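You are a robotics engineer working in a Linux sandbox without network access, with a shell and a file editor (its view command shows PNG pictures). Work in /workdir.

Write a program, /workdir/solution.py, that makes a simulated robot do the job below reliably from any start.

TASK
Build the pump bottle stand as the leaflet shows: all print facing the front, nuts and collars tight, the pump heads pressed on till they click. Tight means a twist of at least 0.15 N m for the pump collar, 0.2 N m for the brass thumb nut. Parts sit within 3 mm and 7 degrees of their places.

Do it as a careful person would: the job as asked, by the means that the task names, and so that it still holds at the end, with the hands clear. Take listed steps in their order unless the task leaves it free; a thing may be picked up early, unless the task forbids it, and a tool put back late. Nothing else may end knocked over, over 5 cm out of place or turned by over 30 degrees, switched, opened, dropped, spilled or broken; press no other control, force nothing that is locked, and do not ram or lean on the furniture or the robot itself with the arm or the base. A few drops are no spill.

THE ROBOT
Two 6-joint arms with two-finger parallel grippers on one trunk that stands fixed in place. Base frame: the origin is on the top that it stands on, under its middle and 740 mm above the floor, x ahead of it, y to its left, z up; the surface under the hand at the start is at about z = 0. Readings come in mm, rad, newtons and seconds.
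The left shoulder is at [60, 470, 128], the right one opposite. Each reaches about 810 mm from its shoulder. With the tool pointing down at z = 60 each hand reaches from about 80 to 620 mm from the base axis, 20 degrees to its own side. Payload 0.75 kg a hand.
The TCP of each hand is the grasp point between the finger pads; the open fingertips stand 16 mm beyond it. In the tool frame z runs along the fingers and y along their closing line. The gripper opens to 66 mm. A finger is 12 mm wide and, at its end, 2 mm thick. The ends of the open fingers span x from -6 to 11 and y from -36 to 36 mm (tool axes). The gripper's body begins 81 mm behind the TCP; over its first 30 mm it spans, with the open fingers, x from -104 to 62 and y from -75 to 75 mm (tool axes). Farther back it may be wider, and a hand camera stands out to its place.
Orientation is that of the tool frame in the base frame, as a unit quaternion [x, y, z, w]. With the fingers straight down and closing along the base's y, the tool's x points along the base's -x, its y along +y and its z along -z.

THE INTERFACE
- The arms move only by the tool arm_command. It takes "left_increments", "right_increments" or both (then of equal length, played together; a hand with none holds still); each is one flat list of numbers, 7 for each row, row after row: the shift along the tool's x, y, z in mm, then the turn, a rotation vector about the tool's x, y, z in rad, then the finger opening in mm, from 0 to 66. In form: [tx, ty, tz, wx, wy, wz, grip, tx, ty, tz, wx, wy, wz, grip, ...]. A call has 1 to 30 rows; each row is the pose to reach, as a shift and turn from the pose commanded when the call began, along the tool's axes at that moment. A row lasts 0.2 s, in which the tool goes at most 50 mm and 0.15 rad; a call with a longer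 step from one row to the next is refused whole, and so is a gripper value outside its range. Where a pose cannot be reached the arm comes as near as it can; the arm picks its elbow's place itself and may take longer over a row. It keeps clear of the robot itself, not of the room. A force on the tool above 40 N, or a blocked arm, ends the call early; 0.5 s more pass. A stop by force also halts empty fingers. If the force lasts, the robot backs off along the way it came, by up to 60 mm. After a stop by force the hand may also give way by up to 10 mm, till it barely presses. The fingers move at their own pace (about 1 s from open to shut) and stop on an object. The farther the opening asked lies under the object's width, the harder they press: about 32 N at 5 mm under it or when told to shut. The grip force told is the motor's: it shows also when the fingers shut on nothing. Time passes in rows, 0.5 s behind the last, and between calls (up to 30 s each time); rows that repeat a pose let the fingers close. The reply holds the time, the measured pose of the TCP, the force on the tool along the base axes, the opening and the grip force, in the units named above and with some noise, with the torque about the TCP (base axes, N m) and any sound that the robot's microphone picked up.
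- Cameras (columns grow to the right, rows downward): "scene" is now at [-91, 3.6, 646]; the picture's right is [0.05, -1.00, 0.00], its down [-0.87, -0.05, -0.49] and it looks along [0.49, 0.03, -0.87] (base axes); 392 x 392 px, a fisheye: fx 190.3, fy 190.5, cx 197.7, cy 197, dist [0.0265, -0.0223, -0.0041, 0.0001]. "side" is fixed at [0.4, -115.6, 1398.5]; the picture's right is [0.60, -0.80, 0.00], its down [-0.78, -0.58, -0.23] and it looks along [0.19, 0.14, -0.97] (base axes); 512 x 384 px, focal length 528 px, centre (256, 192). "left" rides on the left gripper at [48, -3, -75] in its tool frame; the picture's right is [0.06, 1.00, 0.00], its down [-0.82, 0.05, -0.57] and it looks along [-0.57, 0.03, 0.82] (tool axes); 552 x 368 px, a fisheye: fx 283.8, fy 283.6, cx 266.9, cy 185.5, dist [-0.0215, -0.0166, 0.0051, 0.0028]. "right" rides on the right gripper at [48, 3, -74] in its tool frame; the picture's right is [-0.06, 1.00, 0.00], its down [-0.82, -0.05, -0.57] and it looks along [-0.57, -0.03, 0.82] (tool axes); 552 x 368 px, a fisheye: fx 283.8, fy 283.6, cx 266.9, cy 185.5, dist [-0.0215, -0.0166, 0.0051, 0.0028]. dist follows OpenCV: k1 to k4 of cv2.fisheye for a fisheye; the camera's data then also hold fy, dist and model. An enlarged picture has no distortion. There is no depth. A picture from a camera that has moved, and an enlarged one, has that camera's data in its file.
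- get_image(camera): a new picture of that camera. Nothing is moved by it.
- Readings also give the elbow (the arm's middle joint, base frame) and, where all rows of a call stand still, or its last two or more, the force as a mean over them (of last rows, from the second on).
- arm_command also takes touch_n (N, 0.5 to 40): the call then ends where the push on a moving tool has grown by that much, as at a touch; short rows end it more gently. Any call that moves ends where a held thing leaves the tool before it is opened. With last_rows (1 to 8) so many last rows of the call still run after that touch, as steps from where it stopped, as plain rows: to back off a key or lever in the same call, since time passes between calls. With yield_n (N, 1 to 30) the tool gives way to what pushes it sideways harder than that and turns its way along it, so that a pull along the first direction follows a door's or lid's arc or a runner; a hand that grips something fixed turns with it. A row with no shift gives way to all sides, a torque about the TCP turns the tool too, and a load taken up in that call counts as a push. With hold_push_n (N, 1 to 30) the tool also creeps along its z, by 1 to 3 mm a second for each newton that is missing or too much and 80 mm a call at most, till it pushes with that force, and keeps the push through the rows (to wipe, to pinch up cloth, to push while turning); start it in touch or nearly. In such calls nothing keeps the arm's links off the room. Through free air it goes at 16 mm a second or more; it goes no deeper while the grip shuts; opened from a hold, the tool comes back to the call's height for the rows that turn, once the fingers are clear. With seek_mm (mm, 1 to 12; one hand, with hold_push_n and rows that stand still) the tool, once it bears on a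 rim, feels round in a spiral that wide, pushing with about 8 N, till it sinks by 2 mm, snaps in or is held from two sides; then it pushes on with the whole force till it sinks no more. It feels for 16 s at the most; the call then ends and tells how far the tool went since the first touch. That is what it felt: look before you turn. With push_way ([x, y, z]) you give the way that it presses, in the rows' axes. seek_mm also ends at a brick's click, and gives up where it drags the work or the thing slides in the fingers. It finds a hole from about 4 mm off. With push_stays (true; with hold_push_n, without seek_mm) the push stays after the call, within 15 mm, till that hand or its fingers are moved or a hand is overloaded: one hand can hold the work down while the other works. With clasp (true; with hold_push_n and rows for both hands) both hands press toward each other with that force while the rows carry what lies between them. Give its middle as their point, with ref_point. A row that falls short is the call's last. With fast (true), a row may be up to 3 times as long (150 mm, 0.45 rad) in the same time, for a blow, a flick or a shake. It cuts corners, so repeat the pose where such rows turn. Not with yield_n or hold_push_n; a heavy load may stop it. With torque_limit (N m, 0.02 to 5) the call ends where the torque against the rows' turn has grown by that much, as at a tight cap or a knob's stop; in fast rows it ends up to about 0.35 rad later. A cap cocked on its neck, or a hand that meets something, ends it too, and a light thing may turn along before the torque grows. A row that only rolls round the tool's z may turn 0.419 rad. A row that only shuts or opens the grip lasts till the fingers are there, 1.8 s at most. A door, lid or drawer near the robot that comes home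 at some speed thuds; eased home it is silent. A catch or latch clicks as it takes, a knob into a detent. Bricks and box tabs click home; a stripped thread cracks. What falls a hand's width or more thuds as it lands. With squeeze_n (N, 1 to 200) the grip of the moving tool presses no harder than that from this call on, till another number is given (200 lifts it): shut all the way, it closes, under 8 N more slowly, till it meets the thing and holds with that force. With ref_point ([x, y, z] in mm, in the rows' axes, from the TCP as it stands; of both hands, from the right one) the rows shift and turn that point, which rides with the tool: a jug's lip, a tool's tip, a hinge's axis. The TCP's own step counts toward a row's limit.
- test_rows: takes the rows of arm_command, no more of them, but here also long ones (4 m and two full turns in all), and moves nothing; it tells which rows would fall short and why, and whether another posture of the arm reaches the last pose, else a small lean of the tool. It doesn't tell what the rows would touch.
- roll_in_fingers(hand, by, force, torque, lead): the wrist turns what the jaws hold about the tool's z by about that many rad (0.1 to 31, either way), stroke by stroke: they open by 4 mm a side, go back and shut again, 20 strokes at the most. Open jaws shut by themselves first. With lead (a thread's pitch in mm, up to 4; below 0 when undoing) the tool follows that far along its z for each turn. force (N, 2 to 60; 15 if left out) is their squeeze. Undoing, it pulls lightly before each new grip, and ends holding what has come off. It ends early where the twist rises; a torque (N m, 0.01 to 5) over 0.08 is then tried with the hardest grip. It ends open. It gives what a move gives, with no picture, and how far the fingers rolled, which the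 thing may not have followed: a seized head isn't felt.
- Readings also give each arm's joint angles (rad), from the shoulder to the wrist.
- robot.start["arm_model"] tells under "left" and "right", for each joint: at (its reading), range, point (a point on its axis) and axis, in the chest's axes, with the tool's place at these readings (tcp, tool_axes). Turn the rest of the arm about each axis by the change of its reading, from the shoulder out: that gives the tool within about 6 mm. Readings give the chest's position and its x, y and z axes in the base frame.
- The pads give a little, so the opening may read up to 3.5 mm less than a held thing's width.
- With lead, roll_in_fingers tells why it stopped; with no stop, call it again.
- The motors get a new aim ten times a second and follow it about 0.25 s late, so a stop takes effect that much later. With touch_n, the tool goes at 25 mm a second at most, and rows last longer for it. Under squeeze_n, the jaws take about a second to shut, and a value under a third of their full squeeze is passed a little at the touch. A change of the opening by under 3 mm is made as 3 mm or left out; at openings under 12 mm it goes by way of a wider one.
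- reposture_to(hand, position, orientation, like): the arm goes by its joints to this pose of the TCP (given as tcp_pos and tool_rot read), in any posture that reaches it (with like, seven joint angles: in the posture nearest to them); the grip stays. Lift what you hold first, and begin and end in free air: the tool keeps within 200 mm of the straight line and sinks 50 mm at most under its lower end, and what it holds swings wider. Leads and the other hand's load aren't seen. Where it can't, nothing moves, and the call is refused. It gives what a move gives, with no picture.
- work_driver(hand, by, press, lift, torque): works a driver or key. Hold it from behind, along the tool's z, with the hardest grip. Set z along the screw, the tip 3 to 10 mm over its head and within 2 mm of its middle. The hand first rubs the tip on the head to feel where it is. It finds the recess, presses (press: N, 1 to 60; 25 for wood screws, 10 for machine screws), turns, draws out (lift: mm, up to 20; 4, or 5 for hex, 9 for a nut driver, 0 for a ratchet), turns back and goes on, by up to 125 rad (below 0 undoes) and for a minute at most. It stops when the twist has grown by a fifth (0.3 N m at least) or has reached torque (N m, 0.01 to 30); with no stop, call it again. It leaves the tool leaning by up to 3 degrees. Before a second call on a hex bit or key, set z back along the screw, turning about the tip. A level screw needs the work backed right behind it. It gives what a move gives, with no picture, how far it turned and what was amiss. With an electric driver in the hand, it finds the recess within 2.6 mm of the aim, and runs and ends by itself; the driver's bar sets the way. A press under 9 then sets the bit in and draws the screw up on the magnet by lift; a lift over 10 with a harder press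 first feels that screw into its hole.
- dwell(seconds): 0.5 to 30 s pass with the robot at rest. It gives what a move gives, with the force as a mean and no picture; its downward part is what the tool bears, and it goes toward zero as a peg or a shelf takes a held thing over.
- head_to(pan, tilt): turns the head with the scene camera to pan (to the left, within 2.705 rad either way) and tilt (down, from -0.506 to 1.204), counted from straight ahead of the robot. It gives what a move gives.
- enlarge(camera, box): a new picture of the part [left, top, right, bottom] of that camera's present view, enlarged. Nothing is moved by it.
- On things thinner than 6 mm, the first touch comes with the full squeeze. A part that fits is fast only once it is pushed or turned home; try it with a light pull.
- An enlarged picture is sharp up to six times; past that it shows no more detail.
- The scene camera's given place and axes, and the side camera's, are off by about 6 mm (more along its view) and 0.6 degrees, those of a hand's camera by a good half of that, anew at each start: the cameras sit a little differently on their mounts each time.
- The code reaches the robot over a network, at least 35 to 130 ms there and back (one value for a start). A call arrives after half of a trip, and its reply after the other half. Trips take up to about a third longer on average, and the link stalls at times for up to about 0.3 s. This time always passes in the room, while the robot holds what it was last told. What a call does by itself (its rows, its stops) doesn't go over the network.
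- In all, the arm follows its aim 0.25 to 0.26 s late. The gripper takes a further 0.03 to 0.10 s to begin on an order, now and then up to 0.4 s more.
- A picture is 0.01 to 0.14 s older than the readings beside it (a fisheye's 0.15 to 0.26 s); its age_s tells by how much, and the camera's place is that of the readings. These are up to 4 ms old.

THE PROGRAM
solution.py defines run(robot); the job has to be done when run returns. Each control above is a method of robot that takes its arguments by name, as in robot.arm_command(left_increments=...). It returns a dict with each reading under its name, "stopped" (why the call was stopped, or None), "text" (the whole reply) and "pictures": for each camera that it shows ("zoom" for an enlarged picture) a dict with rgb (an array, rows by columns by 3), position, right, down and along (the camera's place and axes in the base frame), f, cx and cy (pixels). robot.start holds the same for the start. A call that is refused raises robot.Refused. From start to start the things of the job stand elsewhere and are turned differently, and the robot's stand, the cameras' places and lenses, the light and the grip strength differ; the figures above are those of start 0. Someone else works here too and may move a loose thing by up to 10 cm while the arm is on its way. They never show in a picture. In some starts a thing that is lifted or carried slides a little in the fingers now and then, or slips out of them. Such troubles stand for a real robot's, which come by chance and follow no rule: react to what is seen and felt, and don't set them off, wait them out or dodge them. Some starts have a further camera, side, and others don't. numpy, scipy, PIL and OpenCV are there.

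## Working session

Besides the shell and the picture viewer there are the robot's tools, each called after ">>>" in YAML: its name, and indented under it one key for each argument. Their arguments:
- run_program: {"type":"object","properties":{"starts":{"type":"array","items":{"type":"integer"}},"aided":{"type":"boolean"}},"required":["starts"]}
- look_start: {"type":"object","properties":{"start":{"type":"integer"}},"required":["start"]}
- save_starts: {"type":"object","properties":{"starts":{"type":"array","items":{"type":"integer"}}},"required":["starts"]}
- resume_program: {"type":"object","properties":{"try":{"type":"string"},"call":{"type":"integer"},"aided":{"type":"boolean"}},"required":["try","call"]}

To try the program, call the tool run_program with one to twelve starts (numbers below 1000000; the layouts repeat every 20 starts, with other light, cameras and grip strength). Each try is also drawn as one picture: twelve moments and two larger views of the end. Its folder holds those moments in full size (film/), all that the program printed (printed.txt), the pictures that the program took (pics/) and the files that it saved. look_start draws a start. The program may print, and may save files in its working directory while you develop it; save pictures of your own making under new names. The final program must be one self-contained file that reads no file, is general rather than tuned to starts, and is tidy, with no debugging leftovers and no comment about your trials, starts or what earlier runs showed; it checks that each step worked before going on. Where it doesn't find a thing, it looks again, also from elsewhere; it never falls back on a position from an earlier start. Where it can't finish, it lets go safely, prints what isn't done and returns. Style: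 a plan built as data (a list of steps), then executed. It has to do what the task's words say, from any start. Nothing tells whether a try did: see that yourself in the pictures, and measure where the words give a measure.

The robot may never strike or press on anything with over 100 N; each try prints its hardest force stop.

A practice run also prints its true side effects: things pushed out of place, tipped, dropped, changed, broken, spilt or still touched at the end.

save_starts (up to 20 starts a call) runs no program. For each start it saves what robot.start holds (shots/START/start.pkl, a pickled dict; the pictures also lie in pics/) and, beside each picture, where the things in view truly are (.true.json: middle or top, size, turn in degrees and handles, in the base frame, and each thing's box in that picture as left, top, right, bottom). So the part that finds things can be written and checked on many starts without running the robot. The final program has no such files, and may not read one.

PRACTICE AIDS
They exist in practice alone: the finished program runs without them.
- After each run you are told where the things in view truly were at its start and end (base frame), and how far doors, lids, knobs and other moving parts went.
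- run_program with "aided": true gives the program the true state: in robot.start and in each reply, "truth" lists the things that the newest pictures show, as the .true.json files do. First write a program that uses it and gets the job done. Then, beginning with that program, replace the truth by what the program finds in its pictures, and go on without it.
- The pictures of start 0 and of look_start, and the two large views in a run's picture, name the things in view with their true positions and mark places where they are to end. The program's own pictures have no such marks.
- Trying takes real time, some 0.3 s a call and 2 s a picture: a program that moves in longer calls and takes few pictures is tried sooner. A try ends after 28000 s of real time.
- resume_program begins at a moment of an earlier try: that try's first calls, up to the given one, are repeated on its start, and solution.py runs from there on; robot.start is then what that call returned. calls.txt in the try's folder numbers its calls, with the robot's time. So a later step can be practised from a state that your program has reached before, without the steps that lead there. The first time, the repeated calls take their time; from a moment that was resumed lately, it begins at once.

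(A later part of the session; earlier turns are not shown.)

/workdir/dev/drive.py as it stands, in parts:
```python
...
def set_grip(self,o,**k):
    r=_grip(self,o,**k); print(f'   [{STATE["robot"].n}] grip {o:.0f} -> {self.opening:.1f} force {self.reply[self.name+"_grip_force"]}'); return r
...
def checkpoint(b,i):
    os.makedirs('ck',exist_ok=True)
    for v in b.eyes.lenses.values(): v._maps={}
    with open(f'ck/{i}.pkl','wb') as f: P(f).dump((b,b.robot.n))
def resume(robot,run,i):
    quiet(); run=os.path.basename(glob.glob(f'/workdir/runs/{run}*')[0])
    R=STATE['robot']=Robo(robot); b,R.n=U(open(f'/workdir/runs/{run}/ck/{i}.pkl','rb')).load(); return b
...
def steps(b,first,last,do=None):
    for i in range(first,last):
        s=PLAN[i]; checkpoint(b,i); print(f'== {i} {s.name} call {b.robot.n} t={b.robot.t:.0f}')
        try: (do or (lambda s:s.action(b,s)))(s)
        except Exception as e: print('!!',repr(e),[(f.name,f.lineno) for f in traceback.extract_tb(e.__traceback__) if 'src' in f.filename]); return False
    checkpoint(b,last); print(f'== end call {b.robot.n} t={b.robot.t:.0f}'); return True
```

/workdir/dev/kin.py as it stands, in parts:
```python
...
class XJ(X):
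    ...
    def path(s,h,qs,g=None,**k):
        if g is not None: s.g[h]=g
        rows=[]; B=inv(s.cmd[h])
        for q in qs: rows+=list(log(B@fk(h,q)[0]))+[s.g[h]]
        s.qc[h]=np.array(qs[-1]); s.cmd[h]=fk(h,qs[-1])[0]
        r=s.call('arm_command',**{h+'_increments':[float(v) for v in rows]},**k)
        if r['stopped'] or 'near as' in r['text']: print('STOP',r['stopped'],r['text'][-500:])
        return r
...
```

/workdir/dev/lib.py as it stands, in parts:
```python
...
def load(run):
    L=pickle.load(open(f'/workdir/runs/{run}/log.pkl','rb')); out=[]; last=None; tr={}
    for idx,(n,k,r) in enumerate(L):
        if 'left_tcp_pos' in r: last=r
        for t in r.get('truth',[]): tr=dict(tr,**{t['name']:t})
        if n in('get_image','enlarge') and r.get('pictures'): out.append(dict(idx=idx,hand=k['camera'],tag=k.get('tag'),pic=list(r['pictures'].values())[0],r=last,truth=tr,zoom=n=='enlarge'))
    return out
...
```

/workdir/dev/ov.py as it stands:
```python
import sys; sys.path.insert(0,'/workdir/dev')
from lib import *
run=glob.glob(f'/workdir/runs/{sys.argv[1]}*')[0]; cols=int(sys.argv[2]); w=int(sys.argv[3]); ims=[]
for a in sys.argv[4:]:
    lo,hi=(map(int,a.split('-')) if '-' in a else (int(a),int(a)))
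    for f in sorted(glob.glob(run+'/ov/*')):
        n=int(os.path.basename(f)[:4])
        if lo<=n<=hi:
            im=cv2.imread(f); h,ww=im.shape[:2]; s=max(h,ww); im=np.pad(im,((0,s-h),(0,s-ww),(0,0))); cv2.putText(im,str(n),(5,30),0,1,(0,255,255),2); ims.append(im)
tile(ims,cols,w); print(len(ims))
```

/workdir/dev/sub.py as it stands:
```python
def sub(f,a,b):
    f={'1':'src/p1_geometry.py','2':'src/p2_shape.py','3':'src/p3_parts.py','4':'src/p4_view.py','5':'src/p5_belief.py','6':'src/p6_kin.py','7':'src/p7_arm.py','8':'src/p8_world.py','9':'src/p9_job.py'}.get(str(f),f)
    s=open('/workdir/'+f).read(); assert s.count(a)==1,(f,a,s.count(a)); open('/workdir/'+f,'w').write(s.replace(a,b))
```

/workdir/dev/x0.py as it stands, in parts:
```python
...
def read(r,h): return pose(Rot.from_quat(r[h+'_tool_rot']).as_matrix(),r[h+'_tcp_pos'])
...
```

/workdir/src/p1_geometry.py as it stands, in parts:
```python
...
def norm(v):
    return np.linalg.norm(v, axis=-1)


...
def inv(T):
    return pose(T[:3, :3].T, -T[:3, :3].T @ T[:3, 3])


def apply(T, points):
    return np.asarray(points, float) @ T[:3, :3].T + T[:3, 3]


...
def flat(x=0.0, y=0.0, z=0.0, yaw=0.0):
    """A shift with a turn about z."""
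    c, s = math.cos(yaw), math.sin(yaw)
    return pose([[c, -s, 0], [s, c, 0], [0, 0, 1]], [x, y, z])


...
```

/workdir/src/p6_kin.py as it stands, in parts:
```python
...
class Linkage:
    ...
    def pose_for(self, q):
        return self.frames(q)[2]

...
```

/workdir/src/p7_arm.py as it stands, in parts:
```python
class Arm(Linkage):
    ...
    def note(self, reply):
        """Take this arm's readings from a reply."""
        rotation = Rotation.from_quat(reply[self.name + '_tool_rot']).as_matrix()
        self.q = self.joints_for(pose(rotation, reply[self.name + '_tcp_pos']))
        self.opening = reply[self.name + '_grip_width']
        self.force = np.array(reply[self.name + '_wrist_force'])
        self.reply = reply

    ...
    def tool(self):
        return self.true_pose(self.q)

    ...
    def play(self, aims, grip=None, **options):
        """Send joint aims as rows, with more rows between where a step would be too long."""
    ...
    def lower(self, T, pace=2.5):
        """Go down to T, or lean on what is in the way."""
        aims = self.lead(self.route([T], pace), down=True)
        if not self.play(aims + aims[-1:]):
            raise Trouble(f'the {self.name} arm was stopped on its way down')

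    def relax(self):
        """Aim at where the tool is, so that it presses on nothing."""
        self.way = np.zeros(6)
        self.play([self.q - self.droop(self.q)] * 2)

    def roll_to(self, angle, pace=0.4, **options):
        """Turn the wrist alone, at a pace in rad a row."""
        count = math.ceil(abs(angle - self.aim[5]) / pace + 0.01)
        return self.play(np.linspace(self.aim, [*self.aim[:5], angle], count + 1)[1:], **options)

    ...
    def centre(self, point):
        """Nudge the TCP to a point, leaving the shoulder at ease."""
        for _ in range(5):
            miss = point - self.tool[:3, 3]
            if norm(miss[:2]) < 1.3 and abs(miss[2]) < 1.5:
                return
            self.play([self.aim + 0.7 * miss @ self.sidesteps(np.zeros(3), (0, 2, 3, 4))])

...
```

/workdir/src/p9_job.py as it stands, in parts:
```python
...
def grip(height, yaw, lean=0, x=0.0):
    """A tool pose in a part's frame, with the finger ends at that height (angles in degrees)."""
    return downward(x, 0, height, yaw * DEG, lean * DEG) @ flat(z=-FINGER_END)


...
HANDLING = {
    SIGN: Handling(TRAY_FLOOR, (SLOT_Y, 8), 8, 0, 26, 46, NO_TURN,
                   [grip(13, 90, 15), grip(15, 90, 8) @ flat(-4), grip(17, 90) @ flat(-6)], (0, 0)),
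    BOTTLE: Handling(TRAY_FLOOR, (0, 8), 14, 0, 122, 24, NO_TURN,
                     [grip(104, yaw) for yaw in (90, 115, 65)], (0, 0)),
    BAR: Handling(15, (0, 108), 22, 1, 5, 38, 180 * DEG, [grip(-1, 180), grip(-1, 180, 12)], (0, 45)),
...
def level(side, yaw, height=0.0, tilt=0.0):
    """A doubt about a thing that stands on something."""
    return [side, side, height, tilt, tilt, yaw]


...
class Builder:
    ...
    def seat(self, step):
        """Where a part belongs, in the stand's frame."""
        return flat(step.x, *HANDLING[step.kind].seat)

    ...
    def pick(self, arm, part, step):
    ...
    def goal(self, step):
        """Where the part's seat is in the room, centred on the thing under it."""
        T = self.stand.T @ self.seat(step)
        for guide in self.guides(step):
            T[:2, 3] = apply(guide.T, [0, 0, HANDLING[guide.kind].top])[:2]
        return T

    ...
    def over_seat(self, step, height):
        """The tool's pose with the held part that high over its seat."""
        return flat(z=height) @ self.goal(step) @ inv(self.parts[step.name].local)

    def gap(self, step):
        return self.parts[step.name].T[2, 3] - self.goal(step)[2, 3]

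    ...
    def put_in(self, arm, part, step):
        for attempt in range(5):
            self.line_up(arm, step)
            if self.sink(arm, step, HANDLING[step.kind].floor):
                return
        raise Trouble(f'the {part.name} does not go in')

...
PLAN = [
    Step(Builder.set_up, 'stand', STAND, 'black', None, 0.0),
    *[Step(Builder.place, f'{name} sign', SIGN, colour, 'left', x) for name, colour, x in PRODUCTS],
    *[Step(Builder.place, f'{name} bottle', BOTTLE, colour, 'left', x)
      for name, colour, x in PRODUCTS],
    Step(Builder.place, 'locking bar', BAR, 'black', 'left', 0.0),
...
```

```bash
cd /workdir; cat runs/034*/log.txt | cut -c1-330
```

```text
   [327] grip 37 -> 36.9 force 0.1
back q5 -2.502 -2.503 lag 0.002 tw 0.02 d [-0.28  0.65 -1.8 ] grip 36.9 0.0
free q5 -2.495 -2.498 lag 0.015 tw 0.03 d [ 0.12  0.36 -2.41] grip 36.9 0.2
free q5 -2.477 -2.478 lag 0.017 tw 0.01 d [ 0.18  0.16 -2.91] grip 36.9 0.0
free q5 -2.460 -2.461 lag 0.020 tw 0.04 d [ 0.37  0.21 -3.31] grip 36.9 0.0
   [332] grip 0 -> 23.9 force 26.4
shut q5 -2.450 -2.450 lag 0.010 tw -0.04 d [ 0.24  0.91 -4.71] grip 23.9 25.9
on q5 -2.450 -2.450 lag 0.018 tw -0.03 d [ 0.03 -0.1   0.1 ] grip 23.9 25.8
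on q5 -2.445 -2.445 lag 0.021 tw 0.03 d [ 0.13 -0.07  0.1 ] grip 23.6 25.5
on q5 -2.434 -2.435 lag 0.018 tw 0.07 d [ 0.22 -0.04  0.1 ] grip 23.6 25.9
on q5 -2.428 -2.428 lag 0.020 tw 0.02 d [ 0.32 -0.02  0.09] grip 23.6 25.8
on q5 -2.422 -2.423 lag 0.022 tw 0.07 d [ 0.32 -0.02 -0.01] grip 23.6 25.9
on q5 -2.406 -2.409 lag 0.014 tw 0.04 d [0.51 0.02 0.09] grip 23.6 26.2
on q5 -2.404 -2.403 lag 0.020 tw 0.08 d [ 0.51  0.02 -0.01] grip 23.6 25.7
on q5 -2.397 -2.398 lag 0.021 tw 0.10 d [0.71 0.06 0.28] grip 23.6 26.0
on q5 -2.389 -2.389 lag 0.021 tw 0.08 d [0.69 0.15 0.29] grip 23.6 25.8
on q5 -2.381 -2.381 lag 0.021 tw 0.08 d [0.19 0.55 0.29] grip 23.6 26.2
on q5 -2.352 -2.351 lag 0.022 tw 0.10 d [0.14 0.94 0.09] grip 23.6 26.3
on q5 -2.323 -2.323 lag 0.023 tw 0.17 d [ 0.26  0.95 -0.01] grip 23.6 25.5
on q5 -2.301 -2.300 lag 0.031 tw 0.18 d [ 0.28  0.94 -0.01] grip 23.6 26.0
on q5 -2.265 -2.265 lag 0.025 tw 0.22 d [ 0.41  0.94 -0.01] grip 23.6 25.9
on q5 -2.246 -2.244 lag 0.036 tw 0.22 d [ 0.43  0.93 -0.11] grip 23.6 25.4
on q5 -2.208 -2.208 lag 0.028 tw 0.22 d [ 0.55  1.12 -0.41] grip 23.6 26.0
on q5 -2.180 -2.182 lag 0.030 tw 0.25 d [ 0.79  1.11 -0.32] grip 23.6 25.8
on q5 -2.152 -2.154 lag 0.032 tw 0.29 d [ 1.02  1.08 -0.32] grip 23.6 26.4
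on q5 -2.122 -2.121 lag 0.032 tw 0.30 d [ 1.15  1.14 -0.42] grip 23.6 26.2
on q5 -2.093 -2.093 lag 0.033 tw 0.25 d [ 1.49  1.18 -0.43] grip 23.6 26.2
on q5 -2.059 -2.061 lag 0.029 tw 0.21 d [ 1.31  1.86 -0.62] grip 23.6 25.7
on q5 -2.017 -2.018 lag 0.017 tw 0.05 d [ 1.91  1.93 -0.52] grip 23.6 26.2
on q5 -1.992 -1.995 lag 0.022 tw 0.13 d [ 2.31  2.12 -0.73] grip 23.2 26.1
on q5 -1.965 -1.963 lag 0.025 tw 0.19 d [ 2.68  2.09 -0.74] grip 23.2 26.0
off q5 -1.963 -1.963 lag 0.015 tw 0.10 d [ 2.76  1.96 -0.74] grip 23.2 25.6
off q5 -1.963 -1.963 lag 0.007 tw -0.02 d [ 2.76  1.96 -0.75] grip 23.2 26.0
off q5 -1.965 -1.965 lag 0.001 tw -0.10 d [ 2.76  1.97 -0.75] grip 23.2 25.9
off q5 -1.975 -1.976 lag 0.003 tw -0.21 d [ 2.82  1.88 -0.74] grip 23.2 25.6
off q5 -1.981 -1.981 lag 0.001 tw -0.13 d [ 2.8   1.9  -0.74] grip 23.2 26.1
off q5 -1.994 -1.995 lag 0.006 tw -0.08 d [ 3.06  1.77 -0.55] grip 23.2 26.1
off q5 -2.000 -2.000 lag 0.004 tw -0.08 d [ 3.05  1.79 -0.55] grip 23.2 25.9
off q5 -2.006 -2.005 lag 0.002 tw -0.12 d [ 3.14  1.79 -0.56] grip 23.2 26.2
off q5 -2.020 -2.019 lag 0.008 tw -0.07 d [ 2.76  1.59 -1.26] grip 23.2 25.5
off q5 -2.022 -2.023 lag 0.002 tw -0.09 d [ 2.77  1.69 -1.15] grip 23.2 26.0
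off q5 -2.034 -2.033 lag 0.006 tw -0.15 d [ 2.8   2.12 -1.25] grip 23.2 25.3
off q5 -2.038 -2.039 lag 0.002 tw -0.10 d [ 3.08  1.89 -0.75] grip 23.2 26.2
off q5 -2.050 -2.051 lag 0.006 tw -0.12 d [ 3.15  1.92 -0.75] grip 22.8 26.0
off q5 -2.052 -2.053 lag -0.000 tw -0.11 d [ 3.15  1.92 -0.85] grip 22.8 25.9
off q5 -2.082 -2.082 lag -0.000 tw -0.18 d [ 2.84  1.84 -2.06] grip 22.8 26.7
off q5 -2.106 -2.107 lag -0.006 tw -0.19 d [ 3.1   1.89 -1.86] grip 22.8 26.1
off q5 -2.141 -2.143 lag -0.001 tw -0.25 d [ 3.24  2.08 -1.76] grip 22.8 26.3
off q5 -2.171 -2.171 lag -0.001 tw -0.26 d [ 3.38  2.18 -1.67] grip 22.8 25.6
off q5 -2.201 -2.203 lag -0.001 tw -0.28 d [ 3.62  2.08 -1.57] grip 22.8 26.2
off q5 -2.229 -2.229 lag -0.003 tw -0.23 d [ 3.57  2.19 -1.47] grip 22.8 25.4
off q5 -2.265 -2.265 lag 0.003 tw -0.20 d [ 3.38  2.3  -1.57] grip 22.8 25.8
off q5 -2.291 -2.292 lag -0.001 tw -0.15 d [ 3.22  2.38 -1.57] grip 22.8 26.7
   [380] grip 37 -> 36.9 force 0.0
open q5 -2.299 -2.300 lag 0.007 tw -0.07 d [ 0.45  0.05 -1.91] grip 36.9 0.1
   [382] roll_in_fingers stopped=None: fingers rolled: 1.431 | strokes: 3
time_s: 828.7
left_tcp_pos: [244.7, 588.9, 284.7]
left_tool_rot: [-0.016, 0.999, -0.037, 0.015]
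left_wrist_force: [0.0, -0.1, 0.4]
left_mean force: [-0.08, 0.1, 0.17]
left_wrist_torque: [-0.01, 0.0, 0.01]
left_grip_width: 49.0
left_grip_force: 0.1
left_joint angles: [-0.641, -0.431, 0.0, 1.806, 0.079, 1.785, -0.593]
left_elbow: [2.8, 426.9, 425.0]
right_tcp_pos: [350.0, -40.3, 132.4]
right_tool_rot: [-0.083, 0.996, 0.01, -0.008]
right_wrist_force: [3.0, 5.1, -0.1]
right_mean force: [3.18, 4.98, -0.19]
right_wrist_torque: [0.21, -0.07, 0.02]
right_grip_width: 66.1
right_grip_force: 0.0
right_joint angles: [0.967, 0.595, 0.0, 1.012, 0.026, 1.529, 0.799]
right_elbow: [184.0, -291.1, 343.2]
chest position: [-0.0, -0.0, 127.8]
chest axes: [[1.0, 0.0, 0.0], [0.0, 1.0, 0.0], [0.0, 0.0, 1.0]]
head pan, tilt: [0.002, 1.0]
fingers rolled: 1.431
strokes: 3
```

```bash
cd /workdir; cat > solution.py <<'E'
import sys; sys.path.insert(0,'/workdir/dev')
from drive import *
def run(robot):
    b=resume(robot,'026_start108',8)
    steps(b,10,13)
E
```

```text
(no output)
```

>>> resume_program:
  try: "026_start108"
  call: 261

```text
start 108: the program ran to its end; ended at 754 s after 101 calls; force stops 0; side effects: none; picture: runs/035_start108/film.png
truly, at the start (base frame, mm): bottle stand middle [331.0, 15.0, 62.0], turned -143.0 degrees; shampoo bottle middle [388.0, 331.0, 65.0], turned 111.0 degrees; shampoo sign middle [231.0, 257.0, 17.0], turned -89.0 degrees; pump body middle [440.0, -200.0, 72.0], turned -90.0 degrees; conditioner bottle middle [417.0, 225.0, 65.0], turned -33.0 degrees; conditioner sign middle [230.0, 397.0, 17.0], turned -89.0 degrees; pump body middle [440.0, -270.0, 72.0], turned -90.0 degrees; body wash bottle middle [405.0, 413.0, 65.0], turned -89.0 degrees; body wash sign middle [231.0, 327.0, 17.0], turned -89.0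 degrees; pump body middle [440.0, -340.0, 72.0], turned -90.0 degrees; locking bar middle [306.0, 328.0, 18.0], turned -89.0 degrees; pump collar middle [305.0, -200.0, 13.0], turned -90.0 degrees; pump head middle [364.0, -200.0, 17.0], turned -90.0 degrees; pump collar middle [305.0, -270.0, 13.0], turned -90.0 degrees; pump head middle [364.0, -270.0, 17.0], turned -90.0 degrees; pump collar middle [305.0, -340.0, 13.0], turned -90.0 degrees
truly, at the end (base frame, mm): bottle stand middle [236.0, 8.0, 62.0], turned 161.0 degrees; shampoo bottle middle [295.0, -11.0, 69.0], turned 161.0 degrees; shampoo sign middle [307.0, 24.0, 21.0], turned 161.0 degrees; pump body middle [294.0, -12.0, 96.0], turned -46.0 degrees; conditioner bottle middle [236.0, 9.0, 69.0], turned 162.0 degrees; conditioner sign middle [248.0, 44.0, 21.0], turned 161.0 degrees; pump body middle [235.0, 9.0, 96.0], turned -46.0 degrees; body wash bottle middle [178.0, 28.0, 69.0], turned 161.0 degrees; body wash sign middle [190.0, 64.0, 21.0], turned 162.0 degrees; pump body middle [178.0, 27.0, 96.0], turned -30.0 degrees; locking bar middle [236.0, 8.0, 111.0], turned -18.0 degrees; pump collar middle [304.0, -200.0, 13.0], turned -90.0 degrees; pump head middle [364.0, -200.0, 17.0], turned -90.0 degrees; pump collar middle [304.0, -270.0, 13.0], turned -90.0 degrees; pump head middle [364.0, -270.0, 17.0], turned -90.0 degrees; pump collar middle [304.0, -340.0, 13.0], turned -90.0 degrees
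```

```bash
cd /workdir; cat runs/035*/log.txt | cut -c1-200
```

```text
== 10 shampoo pump body call 261 t=0
   [266] see shampoo pump body: ok 0.77/0.80 s2.1 d=[2.7 0.8 1. ] [ 0.3 -0.2 -0.1]
   [268] see shampoo pump body: ok 0.90 s0.9 d=[-0.3  0.4 -0.1] [ 0. -0. -0.]
   [268] settle True 10 calls miss [ 1.3 -0.7  2.1] -> [ 0.3  0.6 -2.1] 0.4deg strain 2.4
   [279] settle True 4 calls miss [-1.3 -2.6 -0.9] -> [-0.1  0.1  1.4] 0.3deg strain 4.7
   [284] grip 0 -> 11.8 force 25.7
   [286] see shampoo pump body (held): ok 0.71/0.75/0.73/0.72 s1.0 d=[ 0.1 -1.   0.3] [ 0.7 -0.1  0. ]
   [289] see shampoo pump body (held): ok 0.77/0.78/0.58/0.77 s2.5 d=[ 0.2  0.2 -0.3] [-0.1 -0.5  0.1]
   [290] see stand: ok 0.72 s2.6 d=[-0.5  1.9  0.5] [ 0.2 -0.1 -0.4]
   [290] see shampoo bottle: ok 0.98 s3.8 d=[-0.4  1.1  0.1] [0.3 0.2 0.1]
   [290] see locking bar: ok 0.95 s3.3 d=[-0.3  0.7 -0.3] [0.6 0.2 0.5]
   [292] see shampoo pump body (held): ok 0.74/0.83/0.75/0.75 s3.1 d=[-0.2 -2.4 -4.4] [ 2.8 -0.4  0.1]
   [293] see stand: ok 0.91 s3.0 d=[ 0.1 -2.   0.3] [-0.2 -0.1 -0. ]
   [293] see shampoo bottle: ok 1.00 s2.0 d=[-0.1  0.2 -0.5] [-0.  -0.1  0.1]
   [293] see locking bar: ok 0.94 s2.2 d=[-0.1  0.1 -0.3] [ 0.2 -0.   0.2]
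   [293] settle True 3 calls miss [-1.7 -2.2  6.1] -> [-0.3 -0.6  2.1] 0.5deg strain 4.2
   wriggled 93 [-0.5  -3.01 85.  ] [3.5 6.2 3.4]
   sank 76.99771327523084 [ 1.21 -2.89 62.91] [ 8.9 16.8  7.2]
   sank 54.90647054965791 [ 1.94 -3.18 36.43] [ 9.4 19.   6.5]
   sank 28.428021725976294 [ 1.19 -2.14 10.25] [ 9.8 18.2  5.4]
   sank 2.249546992291812 [-0.08 -2.46 -2.26] [ 5.9 14.5 10.3]
   [302] grip 24 -> 23.6 force 0.0
   [304] see shampoo pump body: ok 0.74 s1.7 d=[0.9 1.7 0.3] [-0.2 -0.1  0. ]
   seated True [0.65 1.24 0.44] 0.310066642557769 0.00029964658984597765
== 11 conditioner pump body call 304 t=631
   [307] see conditioner pump body: ok 0.75/0.76 s2.0 d=[3.4 0.2 0.6] [ 0.2 -0.2 -0.1]
   [309] see conditioner pump body: ok 0.85/0.85 s0.9 d=[0.1 0.4 0.2] [ 0.  -0.1  0. ]
   [309] settle True 0 calls miss [-0.7  0.6  2.5] -> [-0.7  0.6  2.5] 0.4deg strain 1.5
   [310] settle True 0 calls miss [-1.   0.   0.9] -> [-1.   0.   0.9] 0.4deg strain 0.9
   [311] grip 0 -> 11.8 force 25.4
   [313] see conditioner pump body (held): ok 0.68/0.64/0.64/0.64 s0.6 d=[ 0.2 -0.  -0.3] [ 0.3 -0.3  0. ]
   [316] see conditioner pump body (held): ok 0.77/0.74/0.77/0.73 s1.3 d=[ 0.  -0.2 -0.3] [-0.1 -0.2  0. ]
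   [317] see stand: ok 0.77 s2.5 d=[0.2 2.2 0.2] [0.2 0.  0.3]
   [317] see conditioner bottle: ok 0.87 s5.7 d=[ 0.2  0.7 -0.5] [-0.4 -0.4 -0.1]
   [317] see locking bar: FAIL 0.88 s6.1 d=[0.3 0.1 0.3] [ 0.  -0.  -0.7]
   [319] see conditioner pump body (held): ok 0.80/0.83/0.80/0.78 s2.8 d=[-0.1 -0.8  0.6] [ 0.4 -0.1  0. ]
   [320] see stand: ok 1.00 s1.4 d=[ 0.5  0.7 -0.2] [ 0.1 -0.   0.1]
   [320] see conditioner bottle: ok 0.99 s5.4 d=[-0.5  0.5  0.5] [0.4 0.2 0. ]
   [320] see locking bar: ok 0.70 s4.9 d=[ 0.5 -0.5 -0.3] [ 0.1  0.1 -0.3]
   [320] settle True 1 calls miss [-1.4 -2.3  1.5] -> [-0.5 -0.5  1.7] 0.3deg strain 2.3
   wriggled 93 [ 0.04 -1.16 82.56] [ -2.7 -11.1  -7. ]
   sank 74.5647334629223 [ 0.03 -2.88 63.16] [ 5.8 14.6  7.9]
   sank 55.155697802382605 [ 1.31 -2.07 35.86] [ 7.7 21.4  6.2]
   sank 27.861211275365378 [ 1.18 -0.61  9.44] [ 7.2 21.3  4.8]
   sank 1.4421279327277432 [ 1.25 -1.67  0.63] [ 5.4 12.8 14.2]
   [327] grip 24 -> 23.9 force 0.1
   [329] see conditioner pump body: ok 0.80 s1.2 d=[1.4 0.  0.4] [-0.4 -0.2  0. ]
   seated True [0.95 0.05 0.36] 0.39827841398998504 0.0004105848506570556
== 12 body wash pump body call 329 t=687
   [333] see body wash pump body: ok 0.77/0.77 s2.1 d=[3.3 0.4 0.5] [ 0.2 -0.3 -0.1]
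   [335] see body wash pump body: ok 0.82/0.82 s0.7 d=[-0.1  0.1  0.1] [ 0.  -0.1 -0. ]
   [335] settle True 0 calls miss [ 0.2 -0.6  0.7] -> [ 0.2 -0.6  0.7] 0.3deg strain 1.9
   [336] settle True 4 calls miss [ 1.  -1.1  1.5] -> [-0.   1.4  1. ] 0.3deg strain 2.9
   [341] grip 0 -> 11.8 force 26.1
   [343] see body wash pump body (held): ok 0.73/0.76/0.74/0.73 s1.5 d=[ 0.  -1.5 -0.3] [ 0.8 -0.3  0.1]
   [346] see body wash pump body (held): ok 0.76/0.81/0.76/0.75 s1.3 d=[ 0.1 -0.1  0. ] [ 0.2 -0.3  0. ]
   [347] see stand: ok 0.93 s2.8 d=[-0.1  1.8  1.2] [ 0.  -0.1  0.1]
   [347] see body wash bottle: ok 1.00 s2.7 d=[0.2 0.7 0.1] [ 0.2 -0.   0.1]
   [347] see locking bar: FAIL 0.61 s6.6 d=[ 0.4 -0.9  0.2] [-0.1  0.   0.1]
   [349] see body wash pump body (held): ok 0.76/0.82/0.83/0.73 s2.0 d=[-0.2 -1.6 -2.9] [ 2.4 -0.3  0.1]
   [350] see stand: ok 0.89 s1.9 d=[-0.6  0.8 -0.6] [0.1 0.  0.1]
   [350] see body wash bottle: ok 0.99 s2.1 d=[ 0.1  0.1 -0.6] [0.1 0.1 0.1]
   [350] see locking bar: FAIL 0.45 s5.4 d=[ 0.2 -0.7  0.4] [-0.1 -0.1  0.1]
   [350] settle True 3 calls miss [-0.9 -2.5  2.2] -> [ 0.8 -0.  -0.4] 0.2deg strain 1.0
   wriggled 93 [ 1.43 -0.41 85.23] [0.4 0.3 1.4]
   sank 77.23093937849751 [ 2.12 -2.51 68.73] [ 2.7 13.2  7.4]
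   sank 60.73186127882434 [ 2.02 -2.27 48.82] [ 3.  16.4  6.6]
   sank 40.82499529506518 [ 0.5  -0.64 24.85] [ 4.9 19.2  5.1]
   sank 16.85027553033487 [ 0.3  -0.36  5.57] [ 2.7 15.2  4.5]
   sank -2 [-0.24 -2.23 -2.  ] [ 3.8 13.4 13.3]
   [360] grip 24 -> 23.9 force 0.1
   [362] see body wash pump body: ok 0.85 s1.5 d=[-0.1  1.7  0.6] [ 0.  -0.3 -0. ]
   seated True [-0.07  1.21  0.69] 0.2922126689387422 2.4964317764220448e-05
== end call 362 t=754
```

```bash
cd /workdir; python3 dev/ov.py 035 4 400 266 268 286 289 292 304 350
```

```text
9
```

View /workdir/pics/t.png

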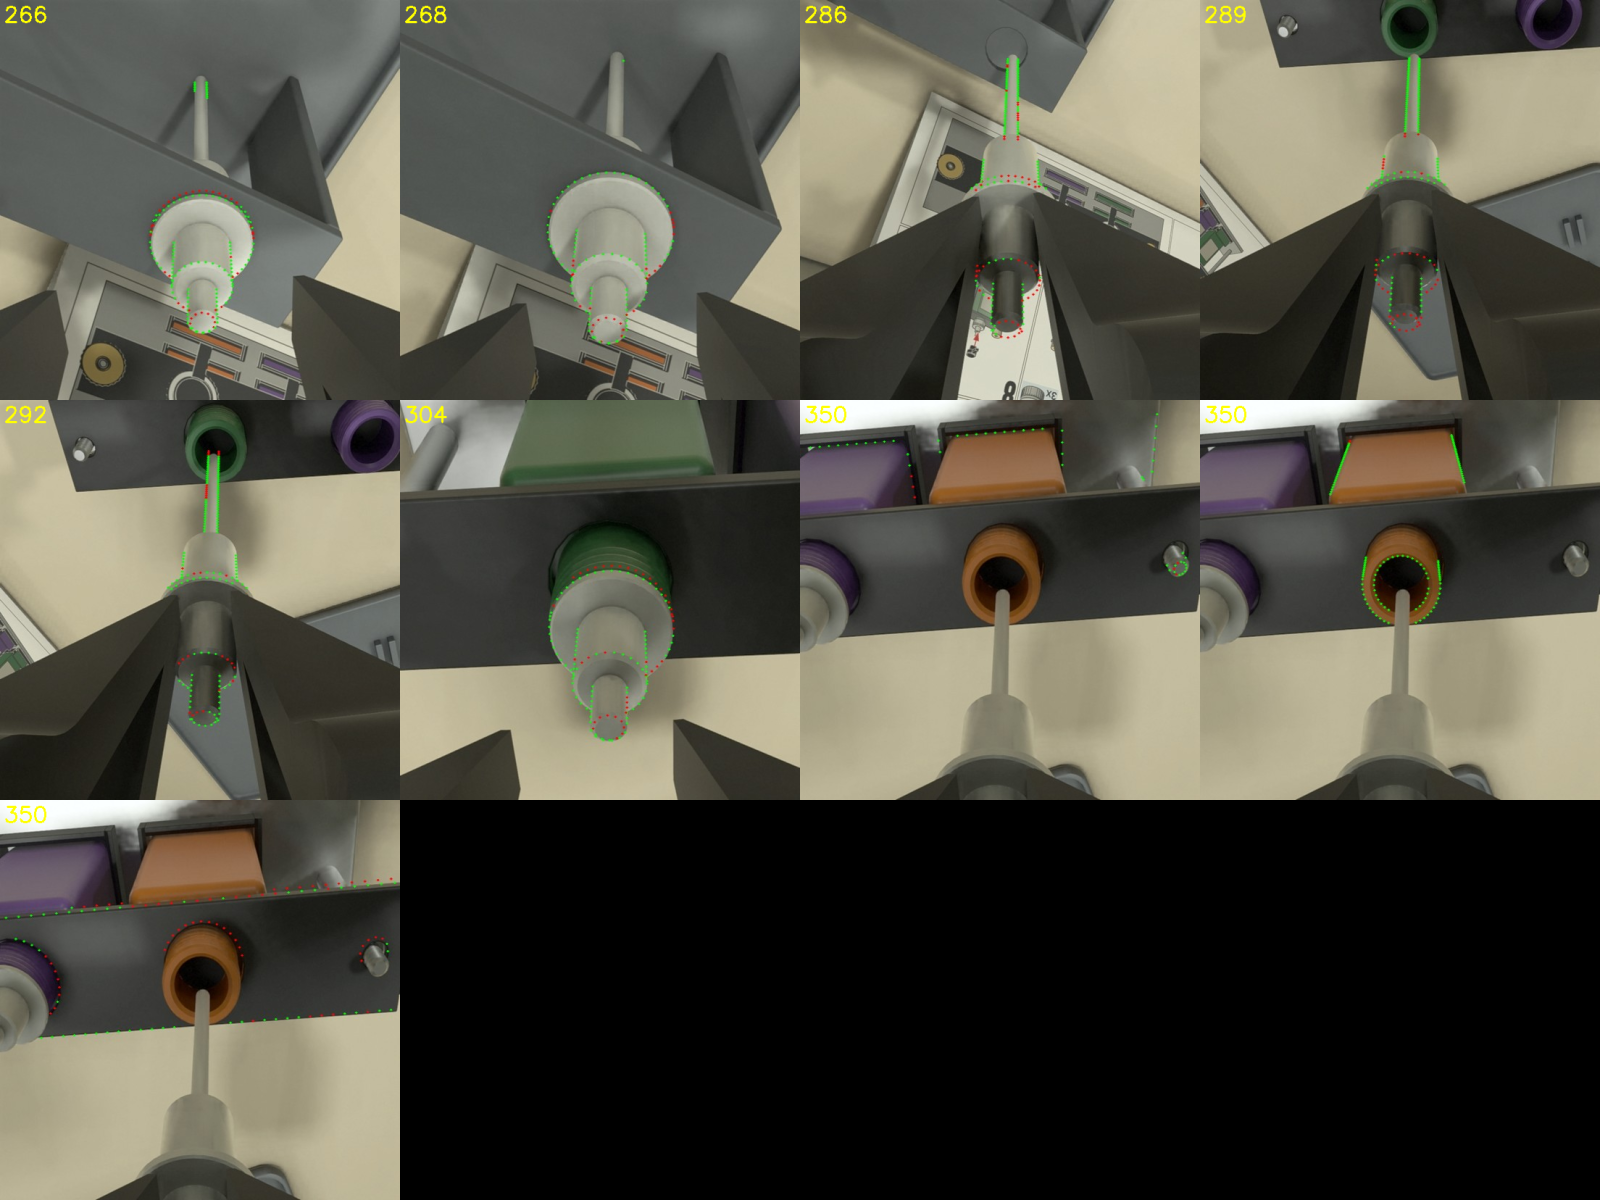

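```bash
cd /workdir; PYTHONPATH=dev python3 - <<'E'
from sub import sub
sub(3,"(7.4, 0, '|'), (7.4, -25, ''), (2, -35, '|'),\n        (2, -100, '')]","(7.4, 0, '|'), (7.4, -25, ''), (2, -35, '|'),\n        (2, -100, 'o'), (0, -100.5, '')]")
E
cat > solution.py <<'E'
import sys; sys.path.insert(0,'/workdir/dev')
from drive import *
def run(robot):
    b=resume(robot,'035_start108',13)
    def tr(a):
        g=b.goal(PLAN[13])[:3,3]
        L=[t for t in a.reply.get('truth',[]) if 'collar' in t['name'] and norm(np.array(t.get('middle'))[:2]-g[:2])<20]
        return L
    def do(step):
        arm,part=b.arms['right'],b.parts[step.name]; how=HANDLING[step.kind]
        b.pick(arm,part,step); b.put_in(arm,part,step); print(tr(arm)); checkpoint(b,130); print('CK',b.robot.n)
        def show(t): print(t,(inv(b.goal(step))@arm.tool)[:3,3],'q5 %.3f'%arm.q[5],arm.opening,[(t['middle'],[v for k,v in t.items() if 'turn' in k or 'yaw' in k]) for t in tr(arm)])
        arm.lower(b.over_seat(step,b.gap(step)-6)); show('pushed')
        for i in range(4): arm.roll_to(arm.aim[5]+(arm.ROLL-arm.aim[5])/(4-i),0.2); show('start')
        arm.relax(); arm.set_grip(how.width+12); arm.held=None; show('open')
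    steps(b,13,14,do)
E
```

```text
(no output)
```

>>> resume_program:
  try: "035_start108"
  call: 362
  aided: true

```text
start 108: the program ran to its end; ended at 790 s after 22 calls; force stops 0; side effects: stand collar0 is still touched; picture: runs/036_start108/film.png
truly, at the start (base frame, mm): bottle stand middle [331.0, 15.0, 62.0], turned -143.0 degrees; shampoo bottle middle [388.0, 331.0, 65.0], turned 111.0 degrees; shampoo sign middle [231.0, 257.0, 17.0], turned -89.0 degrees; pump body middle [440.0, -200.0, 72.0], turned -90.0 degrees; conditioner bottle middle [417.0, 225.0, 65.0], turned -33.0 degrees; conditioner sign middle [230.0, 397.0, 17.0], turned -89.0 degrees; pump body middle [440.0, -270.0, 72.0], turned -90.0 degrees; body wash bottle middle [405.0, 413.0, 65.0], turned -89.0 degrees; body wash sign middle [231.0, 327.0, 17.0], turned -89.0 degrees; pump body middle [440.0, -340.0, 72.0], turned -90.0 degrees; locking bar middle [306.0, 328.0, 18.0], turned -89.0 degrees; pump collar middle [305.0, -200.0, 13.0], turned -90.0 degrees; pump head middle [364.0, -200.0, 17.0], turned -90.0 degrees; pump collar middle [305.0, -270.0, 13.0], turned -90.0 degrees; pump head middle [364.0, -270.0, 17.0], turned -90.0 degrees; pump collar middle [305.0, -340.0, 13.0], turned -90.0 degrees
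truly, at the end (base frame, mm): bottle stand middle [236.0, 8.0, 62.0], turned 161.0 degrees; shampoo bottle middle [295.0, -12.0, 69.0], turned 161.0 degrees; shampoo sign middle [307.0, 24.0, 21.0], turned 161.0 degrees; pump body middle [295.0, -12.0, 96.0], turned -48.0 degrees; conditioner bottle middle [236.0, 9.0, 69.0], turned 162.0 degrees; conditioner sign middle [248.0, 44.0, 21.0], turned 161.0 degrees; pump body middle [235.0, 9.0, 96.0], turned -49.0 degrees; body wash bottle middle [178.0, 28.0, 69.0], turned 161.0 degrees; body wash sign middle [190.0, 64.0, 21.0], turned 162.0 degrees; pump body middle [177.0, 27.0, 96.0], turned -27.0 degrees; locking bar middle [236.0, 8.0, 111.0], turned -19.0 degrees; pump collar middle [295.0, -12.0, 134.0], turned -154.0 degrees; pump head middle [364.0, -200.0, 17.0], turned -90.0 degrees; pump collar middle [304.0, -270.0, 13.0], turned -90.0 degrees; pump head middle [364.0, -270.0, 17.0], turned -90.0 degrees; pump collar middle [304.0, -340.0, 13.0], turned -90.0 degrees
```

```bash
cd /workdir; cat runs/036*/log.txt | cut -c1-400
```

```text
== 13 shampoo pump collar call 362 t=0
   [366] see shampoo pump collar: ok 0.98 s1.3 d=[ 1.5 -1.1  0.3] [-0.  0. -0.]
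   [368] see shampoo pump collar: ok 0.97 s0.9 d=[-0.5  0.1 -0.2] [-0.  0.  0.]
   [368] settle True 0 calls miss [-0.8 -0.6 -0.2] -> [-0.8 -0.6 -0.2] 0.2deg strain 0.4
   [369] settle True 0 calls miss [-0.8 -1.1 -0.4] -> [-0.8 -1.1 -0.4] 0.2deg strain 0.7
   [370] grip 0 -> 30.4 force 25.9
   [372] see shampoo pump collar (held): ok 0.90 s0.2 d=[ 0.1 -0.1 -0. ] [-0.1 -0.  -0. ]
   [375] see shampoo pump collar (held): ok 0.93 s0.6 d=[-0.1 -0.  -0.1] [-0.   0.1  0. ]
   [376] see stand: ok 0.95 s1.0 d=[0.1 1.  0.1] [ 0.1 -0.   0. ]
   [376] see shampoo bottle: ok 0.95 s2.6 d=[-0.2 -0.5 -0.3] [0. 0. 0.]
   [376] see locking bar: ok 0.89 s4.0 d=[ 0.2 -0.3  0.5] [-0.1  0.1 -0.4]
   [376] see shampoo pump body: ok 0.89 s2.6 d=[-0.8 -0.2 -1. ] [-0.3  0.1  0. ]
   [378] see shampoo pump collar (held): ok 0.91 s0.4 d=[ 0.  -0.   0.1] [-0.1 -0.1 -0. ]
   [379] see stand: ok 0.91 s1.0 d=[-0.2  0.  -0.2] [-0.  -0.   0.1]
   [379] see shampoo bottle: ok 0.97 s1.9 d=[-0.2 -0.1 -0.2] [ 0.  -0.1  0. ]
   [379] see locking bar: ok 0.86 s2.8 d=[ 0.1 -0.3  0.2] [-0.  -0.1 -0.2]
   [379] see shampoo pump body: ok 1.00 s1.6 d=[ 0.2  0.1 -0.1] [ 0. -0. -0.]
   [379] settle True 2 calls miss [ 1.1 -1.  -1.2] -> [-0.1  0.5 -0. ] 0.2deg strain 2.2
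   wriggled 39 [ 0.36  1.27 30.95] [-4.  -6.1 -2.6]
   sank 22.950866954254167 [-0.01  0.15 13.49] [ 9.7 17.9  8.1]
   sank 8 [-0.63 -0.25  9.06] [ 9.5 18.4 15.4]
!! IndexError('too many indices for array: array is 0-dimensional, but 1 were indexed') []
```

```bash
cd /workdir; f=$(ls shots/*/pics/*true.json shots/*/*true.json 2>/dev/null | head -1); python3 -c "
import json,sys; d=json.load(open('$f')); d=d if isinstance(d,list) else list(d.values())[0]; print([t for t in d if 'collar' in t['name']][:1])"
```

```text
Traceback (most recent call last):
  File "<string>", line 2, in <module>
    import json,sys; d=json.load(open('shots/0/pics/000_left.true.json')); d=d if isinstance(d,list) else list(d.values())[0]; print([t for t in d if 'collar' in t['name']][:1])
                                                                                                                                                 ^
TypeError: 'float' object is not iterable
```

```bash
cd /workdir; python3 -c "
import json,sys; print(open('shots/0/pics/000_right.true.json').read().replace(' ','').replace('\n','')[:700])"
```

```text
{"time_s":0.0,"things":[{"name":"bottlestand","centre":[267.0,8.0,62.0],"size":[260.0,96.0,124.0],"yaw":158.0,"tilt":0,"foot_top_z":[0.0,124.0],"box":[287,-124,523,144]},{"name":"shampoobottle","centre":[380.0,325.0,65.0],"size":[44.0,44.0,122.0],"yaw":-93.0,"tilt":0,"foot_top_z":[4.0,126.0],"box":[546,100,572,118]},{"name":"shampoosign","centre":[201.0,266.0,17.0],"size":[46.0,4.0,26.0],"yaw":-93.0,"tilt":0,"foot_top_z":[4.0,30.0],"box":[530,-12,535,-6]},{"name":"pumpbody","centre":[393.0,-185.0,72.0],"size":[24.0,24.0,132.0],"yaw":-89.0,"tilt":0,"foot_top_z":[6.0,138.0],"box":[178,118,213,187]},{"name":"conditionerbottle","centre":[375.0,241.0,65.0],"size":[44.0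,44.0,122.0],"yaw":-93.0,"ti
```

```bash
cd /workdir; cat > solution.py <<'E'
import sys; sys.path.insert(0,'/workdir/dev')
from drive import *
def run(robot):
    b=resume(robot,'035_start108',13)
    def tr(a):
        g=b.goal(PLAN[13])[:3,3]
        return [(t['centre'],t['yaw'],t['tilt']) for t in a.reply.get('truth',[]) if 'collar' in t['name'] and norm(np.array(t['centre'])[:2]-g[:2])<20]
    def do(step):
        arm,part=b.arms['right'],b.parts[step.name]; how=HANDLING[step.kind]
        b.pick(arm,part,step); b.put_in(arm,part,step); print(tr(arm)); checkpoint(b,130); print('CK',b.robot.n)
        def show(t):
            T=arm.pose_for(arm.q); print(t,(inv(b.goal(step))@arm.tool)[:3,3],'q5 %.0f'%(arm.q[5]/DEG),'tw %.2f'%(-T[:3,2]@arm.reply['right_wrist_torque']),arm.opening,tr(arm))
        arm.lower(b.over_seat(step,b.gap(step)-3)); show('pushed')
        for i in range(4): arm.roll_to(arm.aim[5]+(arm.ROLL-arm.aim[5])/(4-i),0.2); show('start')
        arm.relax(); arm.set_grip(how.width+12); arm.held=None; show('open')
        part.put(b.seat(step), level(0.5, 0, 4, 1), b.stand)
        for k in range(8):
            arm.roll_to(-arm.ROLL); arm.centre((b.goal(step)@grip(6,-90))[:3,3]); checkpoint(b,131+k); print('CK',131+k,b.robot.n)
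            arm.set_grip(0,squeeze_n=12); show('shut')
            for a in (-0.9,0.9,2.75):
                free=arm.roll_to(a,0.2,torque_limit=0.08); show('rolled')
                if not free: return
            arm.set_grip(how.width+12)
    steps(b,13,14,do)
E
```

```text
(no output)
```

>>> resume_program:
  try: "035_start108"
  call: 362
  aided: true

```text
start 108: the program ran to its end; ended at 829 s after 42 calls; force stops 0; side effects: stand collar0 is still touched; picture: runs/037_start108/film.png
truly, at the start (base frame, mm): bottle stand middle [331.0, 15.0, 62.0], turned -143.0 degrees; shampoo bottle middle [388.0, 331.0, 65.0], turned 111.0 degrees; shampoo sign middle [231.0, 257.0, 17.0], turned -89.0 degrees; pump body middle [440.0, -200.0, 72.0], turned -90.0 degrees; conditioner bottle middle [417.0, 225.0, 65.0], turned -33.0 degrees; conditioner sign middle [230.0, 397.0, 17.0], turned -89.0 degrees; pump body middle [440.0, -270.0, 72.0], turned -90.0 degrees; body wash bottle middle [405.0, 413.0, 65.0], turned -89.0 degrees; body wash sign middle [231.0, 327.0, 17.0], turned -89.0 degrees; pump body middle [440.0, -340.0, 72.0], turned -90.0 degrees; locking bar middle [306.0, 328.0, 18.0], turned -89.0 degrees; pump collar middle [305.0, -200.0, 13.0], turned -90.0 degrees; pump head middle [364.0, -200.0, 17.0], turned -90.0 degrees; pump collar middle [305.0, -270.0, 13.0], turned -90.0 degrees; pump head middle [364.0, -270.0, 17.0], turned -90.0 degrees; pump collar middle [305.0, -340.0, 13.0], turned -90.0 degrees
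truly, at the end (base frame, mm): bottle stand middle [236.0, 8.0, 62.0], turned 161.0 degrees; shampoo bottle middle [296.0, -13.0, 71.0], turned 163.0 degrees; shampoo sign middle [307.0, 24.0, 21.0], turned 161.0 degrees; pump body middle [296.0, -13.0, 98.0], turned -47.0 degrees; conditioner bottle middle [236.0, 8.0, 69.0], turned 162.0 degrees; conditioner sign middle [248.0, 44.0, 21.0], turned 161.0 degrees; pump body middle [236.0, 9.0, 96.0], turned -49.0 degrees; body wash bottle middle [178.0, 28.0, 69.0], turned 161.0 degrees; body wash sign middle [190.0, 64.0, 21.0], turned 162.0 degrees; locking bar middle [237.0, 7.0, 112.0], turned -19.0 degrees; pump collar middle [297.0, -14.0, 130.0], turned -162.0 degrees; pump head middle [364.0, -200.0, 17.0], turned -90.0 degrees; pump collar middle [304.0, -270.0, 13.0], turned -90.0 degrees; pump head middle [364.0, -270.0, 17.0], turned -90.0 degrees; pump collar middle [304.0, -340.0, 13.0], turned -90.0 degrees; pump head middle [363.0, -340.0, 17.0], turned -90.0 degrees
```

```bash
cd /workdir; cat runs/037*/log.txt | grep -v "see \|stopped=None" | cut -c1-200
```

```text
== 13 shampoo pump collar call 362 t=0
   [368] settle True 0 calls miss [-1.  -0.5  0.4] -> [-1.  -0.5  0.4] 0.2deg strain 0.6
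   [369] settle True 0 calls miss [-0.4 -0.9 -0.9] -> [-0.4 -0.9 -0.9] 0.1deg strain 0.7
   [370] grip 0 -> 30.4 force 26.2
   [379] settle True 1 calls miss [ 0.5 -0.9 -1. ] -> [ 0.4 -0.2 -1.1] 0.2deg strain 0.8
   wriggled 39 [ 0.21  1.38 30.2 ] [ 6.1 11.9  4.5]
   sank 22.203466127264477 [ 0.16 -0.08 12.31] [ 8.8 17.3  6.7]
   sank 8 [ 0.5  -0.21  9.06] [ 9.7 18.3 13.6]
[([294.0, -13.0, 134.0], -154.0, 0)]
CK 383
pushed [ 0.38 -0.23 28.72] q5 -10 tw -0.03 30.4 [([294.0, -13.0, 134.0], -154.0, 0)]
start [ 0.25 -0.49 28.44] q5 31 tw 0.04 30.4 [([294.0, -12.0, 134.0], 165.0, 0)]
start [ 0.25 -0.17 28.02] q5 73 tw 0.05 30.4 [([294.0, -12.0, 134.0], 123.0, 0)]
start [ 0.05 -0.23 27.62] q5 115 tw 0.05 30.4 [([295.0, -12.0, 133.0], 81.0, 0)]
start [-0.08 -0.17 27.42] q5 157 tw 0.04 30.4 [([295.0, -12.0, 133.0], 39.0, 0)]
   [390] grip 44 -> 44.5 force 0.3
open [-0.05  0.05 27.53] q5 157 tw -0.00 44.5 [([294.0, -12.0, 133.0], 39.0, 0)]
CK 131 393
   [394] grip 0 -> 31.2 force 12.6
shut [-0.24  0.27 20.85] q5 -158 tw 0.03 31.2 [([295.0, -13.0, 133.0], 39.0, 0)]
rolled [ 0.19  0.53 20.93] q5 -52 tw 0.06 31.2 [([294.0, -13.0, 133.0], -66.0, 1)]
rolled [ 1.27  0.47 20.93] q5 51 tw 0.02 31.2 [([293.0, -13.0, 133.0], -169.0, 1)]
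rolled [ 0.82  0.85 21.13] q5 157 tw 0.06 31.2 [([294.0, -13.0, 133.0], 85.0, 1)]
   [398] grip 44 -> 44.5 force 0.0
CK 132 400
   [401] grip 0 -> 30.4 force 10.2
shut [-0.2  -0.46 23.69] q5 -158 tw -0.04 30.4 [([295.0, -12.0, 131.0], 85.0, 0)]
rolled [-0.72 -0.21 23.7 ] q5 -52 tw 0.08 30.4 [([295.0, -13.0, 131.0], -20.0, 1)]
rolled [-0.56  0.26 23.29] q5 51 tw 0.03 30.4 [([295.0, -13.0, 130.0], -123.0, 1)]
   [404] arm_command stopped=stopped in row 6 (right hand): the torque grew by the amount asked; the commanded pose is now the measured one: right joints allow a turn about the tool's z of: [1.396, -4
rolled [ 0.71 -0.04 23.27] q5 94 tw -0.14 30.8 [([297.0, -14.0, 130.0], -162.0, 2)]
== end call 404 t=828
```

```bash
cd /workdir; cat > solution.py <<'E'
import sys; sys.path.insert(0,'/workdir/dev')
from drive import *
def run(robot):
    b=resume(robot,'037_start108',132); b.robot.n=404
    arm=b.arms['right']; arm.note(robot.start); arm.aim=arm.q; arm.grip=0; step=PLAN[13]; how=HANDLING[step.kind]
    def tr(a):
        g=b.goal(PLAN[13])[:3,3]
        return [(t['name'][-6:],t['centre'],t['yaw']) for t in a.reply.get('truth',[]) if ('collar' in t['name'] or 'bottle' in t['name']) and norm(np.array(t['centre'])[:2]-g[:2])<20]
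    def show(t):
        T=arm.pose_for(arm.q); print(t,inv(arm.tool)[:3]@b.goal(step)[:,3],'q5 %.1f lag %.3f'%(arm.q[5]/DEG,arm.aim[5]-arm.q[5]),'tw %.2f'%(-T[:3,2]@arm.reply['right_wrist_torque']),arm.opening,tr(arm))
    arm.relax(); arm.set_grip(44); show('open'); arm.roll_to(-1.0)
    arm.centre(apply(flat(z=18)@b.goal(step),[0,0,0])-3*arm.tool[:3,0]); show('centred')
    arm.set_grip(0,squeeze_n=200); show('shut')
    for i in range(22):
        arm.play([arm.aim+0.04*np.eye(6)[5]]*2); show('on')
    for i in range(12):
        arm.play([arm.aim-0.04*np.eye(6)[5]]*2); show('off')
E
```

```text
(no output)
```

>>> resume_program:
  try: "037_start108"
  call: 404
  aided: true

```text
start 108: the program ran to its end; ended at 869 s after 40 calls; force stops 0; side effects: stand collar0 is still touched; picture: runs/038_start108/film.png
truly, at the start (base frame, mm): bottle stand middle [331.0, 15.0, 62.0], turned -143.0 degrees; shampoo bottle middle [388.0, 331.0, 65.0], turned 111.0 degrees; shampoo sign middle [231.0, 257.0, 17.0], turned -89.0 degrees; pump body middle [440.0, -200.0, 72.0], turned -90.0 degrees; conditioner bottle middle [417.0, 225.0, 65.0], turned -33.0 degrees; conditioner sign middle [230.0, 397.0, 17.0], turned -89.0 degrees; pump body middle [440.0, -270.0, 72.0], turned -90.0 degrees; body wash bottle middle [405.0, 413.0, 65.0], turned -89.0 degrees; body wash sign middle [231.0, 327.0, 17.0], turned -89.0 degrees; pump body middle [440.0, -340.0, 72.0], turned -90.0 degrees; locking bar middle [306.0, 328.0, 18.0], turned -89.0 degrees; pump collar middle [305.0, -200.0, 13.0], turned -90.0 degrees; pump head middle [364.0, -200.0, 17.0], turned -90.0 degrees; pump collar middle [305.0, -270.0, 13.0], turned -90.0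 degrees; pump head middle [364.0, -270.0, 17.0], turned -90.0 degrees; pump collar middle [305.0, -340.0, 13.0], turned -90.0 degrees
truly, at the end (base frame, mm): bottle stand middle [236.0, 8.0, 62.0], turned 161.0 degrees; shampoo bottle middle [294.0, -12.0, 73.0], turned 163.0 degrees; shampoo sign middle [307.0, 24.0, 21.0], turned 161.0 degrees; pump body middle [293.0, -12.0, 100.0], turned -47.0 degrees; conditioner bottle middle [236.0, 8.0, 69.0], turned 162.0 degrees; conditioner sign middle [248.0, 44.0, 21.0], turned 161.0 degrees; body wash bottle middle [177.0, 28.0, 69.0], turned 161.0 degrees; body wash sign middle [190.0, 64.0, 21.0], turned 161.0 degrees; pump body middle [177.0, 27.0, 96.0], turned -27.0 degrees; locking bar middle [235.0, 8.0, 113.0], turned -18.0 degrees; pump collar middle [292.0, -12.0, 133.0], turned -160.0 degrees; pump head middle [364.0, -200.0, 17.0], turned -90.0 degrees; pump collar middle [304.0, -270.0, 13.0], turned -90.0 degrees; pump head middle [364.0, -270.0, 17.0], turned -90.0 degrees; pump collar middle [304.0, -340.0, 13.0], turned -90.0 degrees; pump head middle [363.0, -340.0, 17.0], turned -90.0 degrees
```

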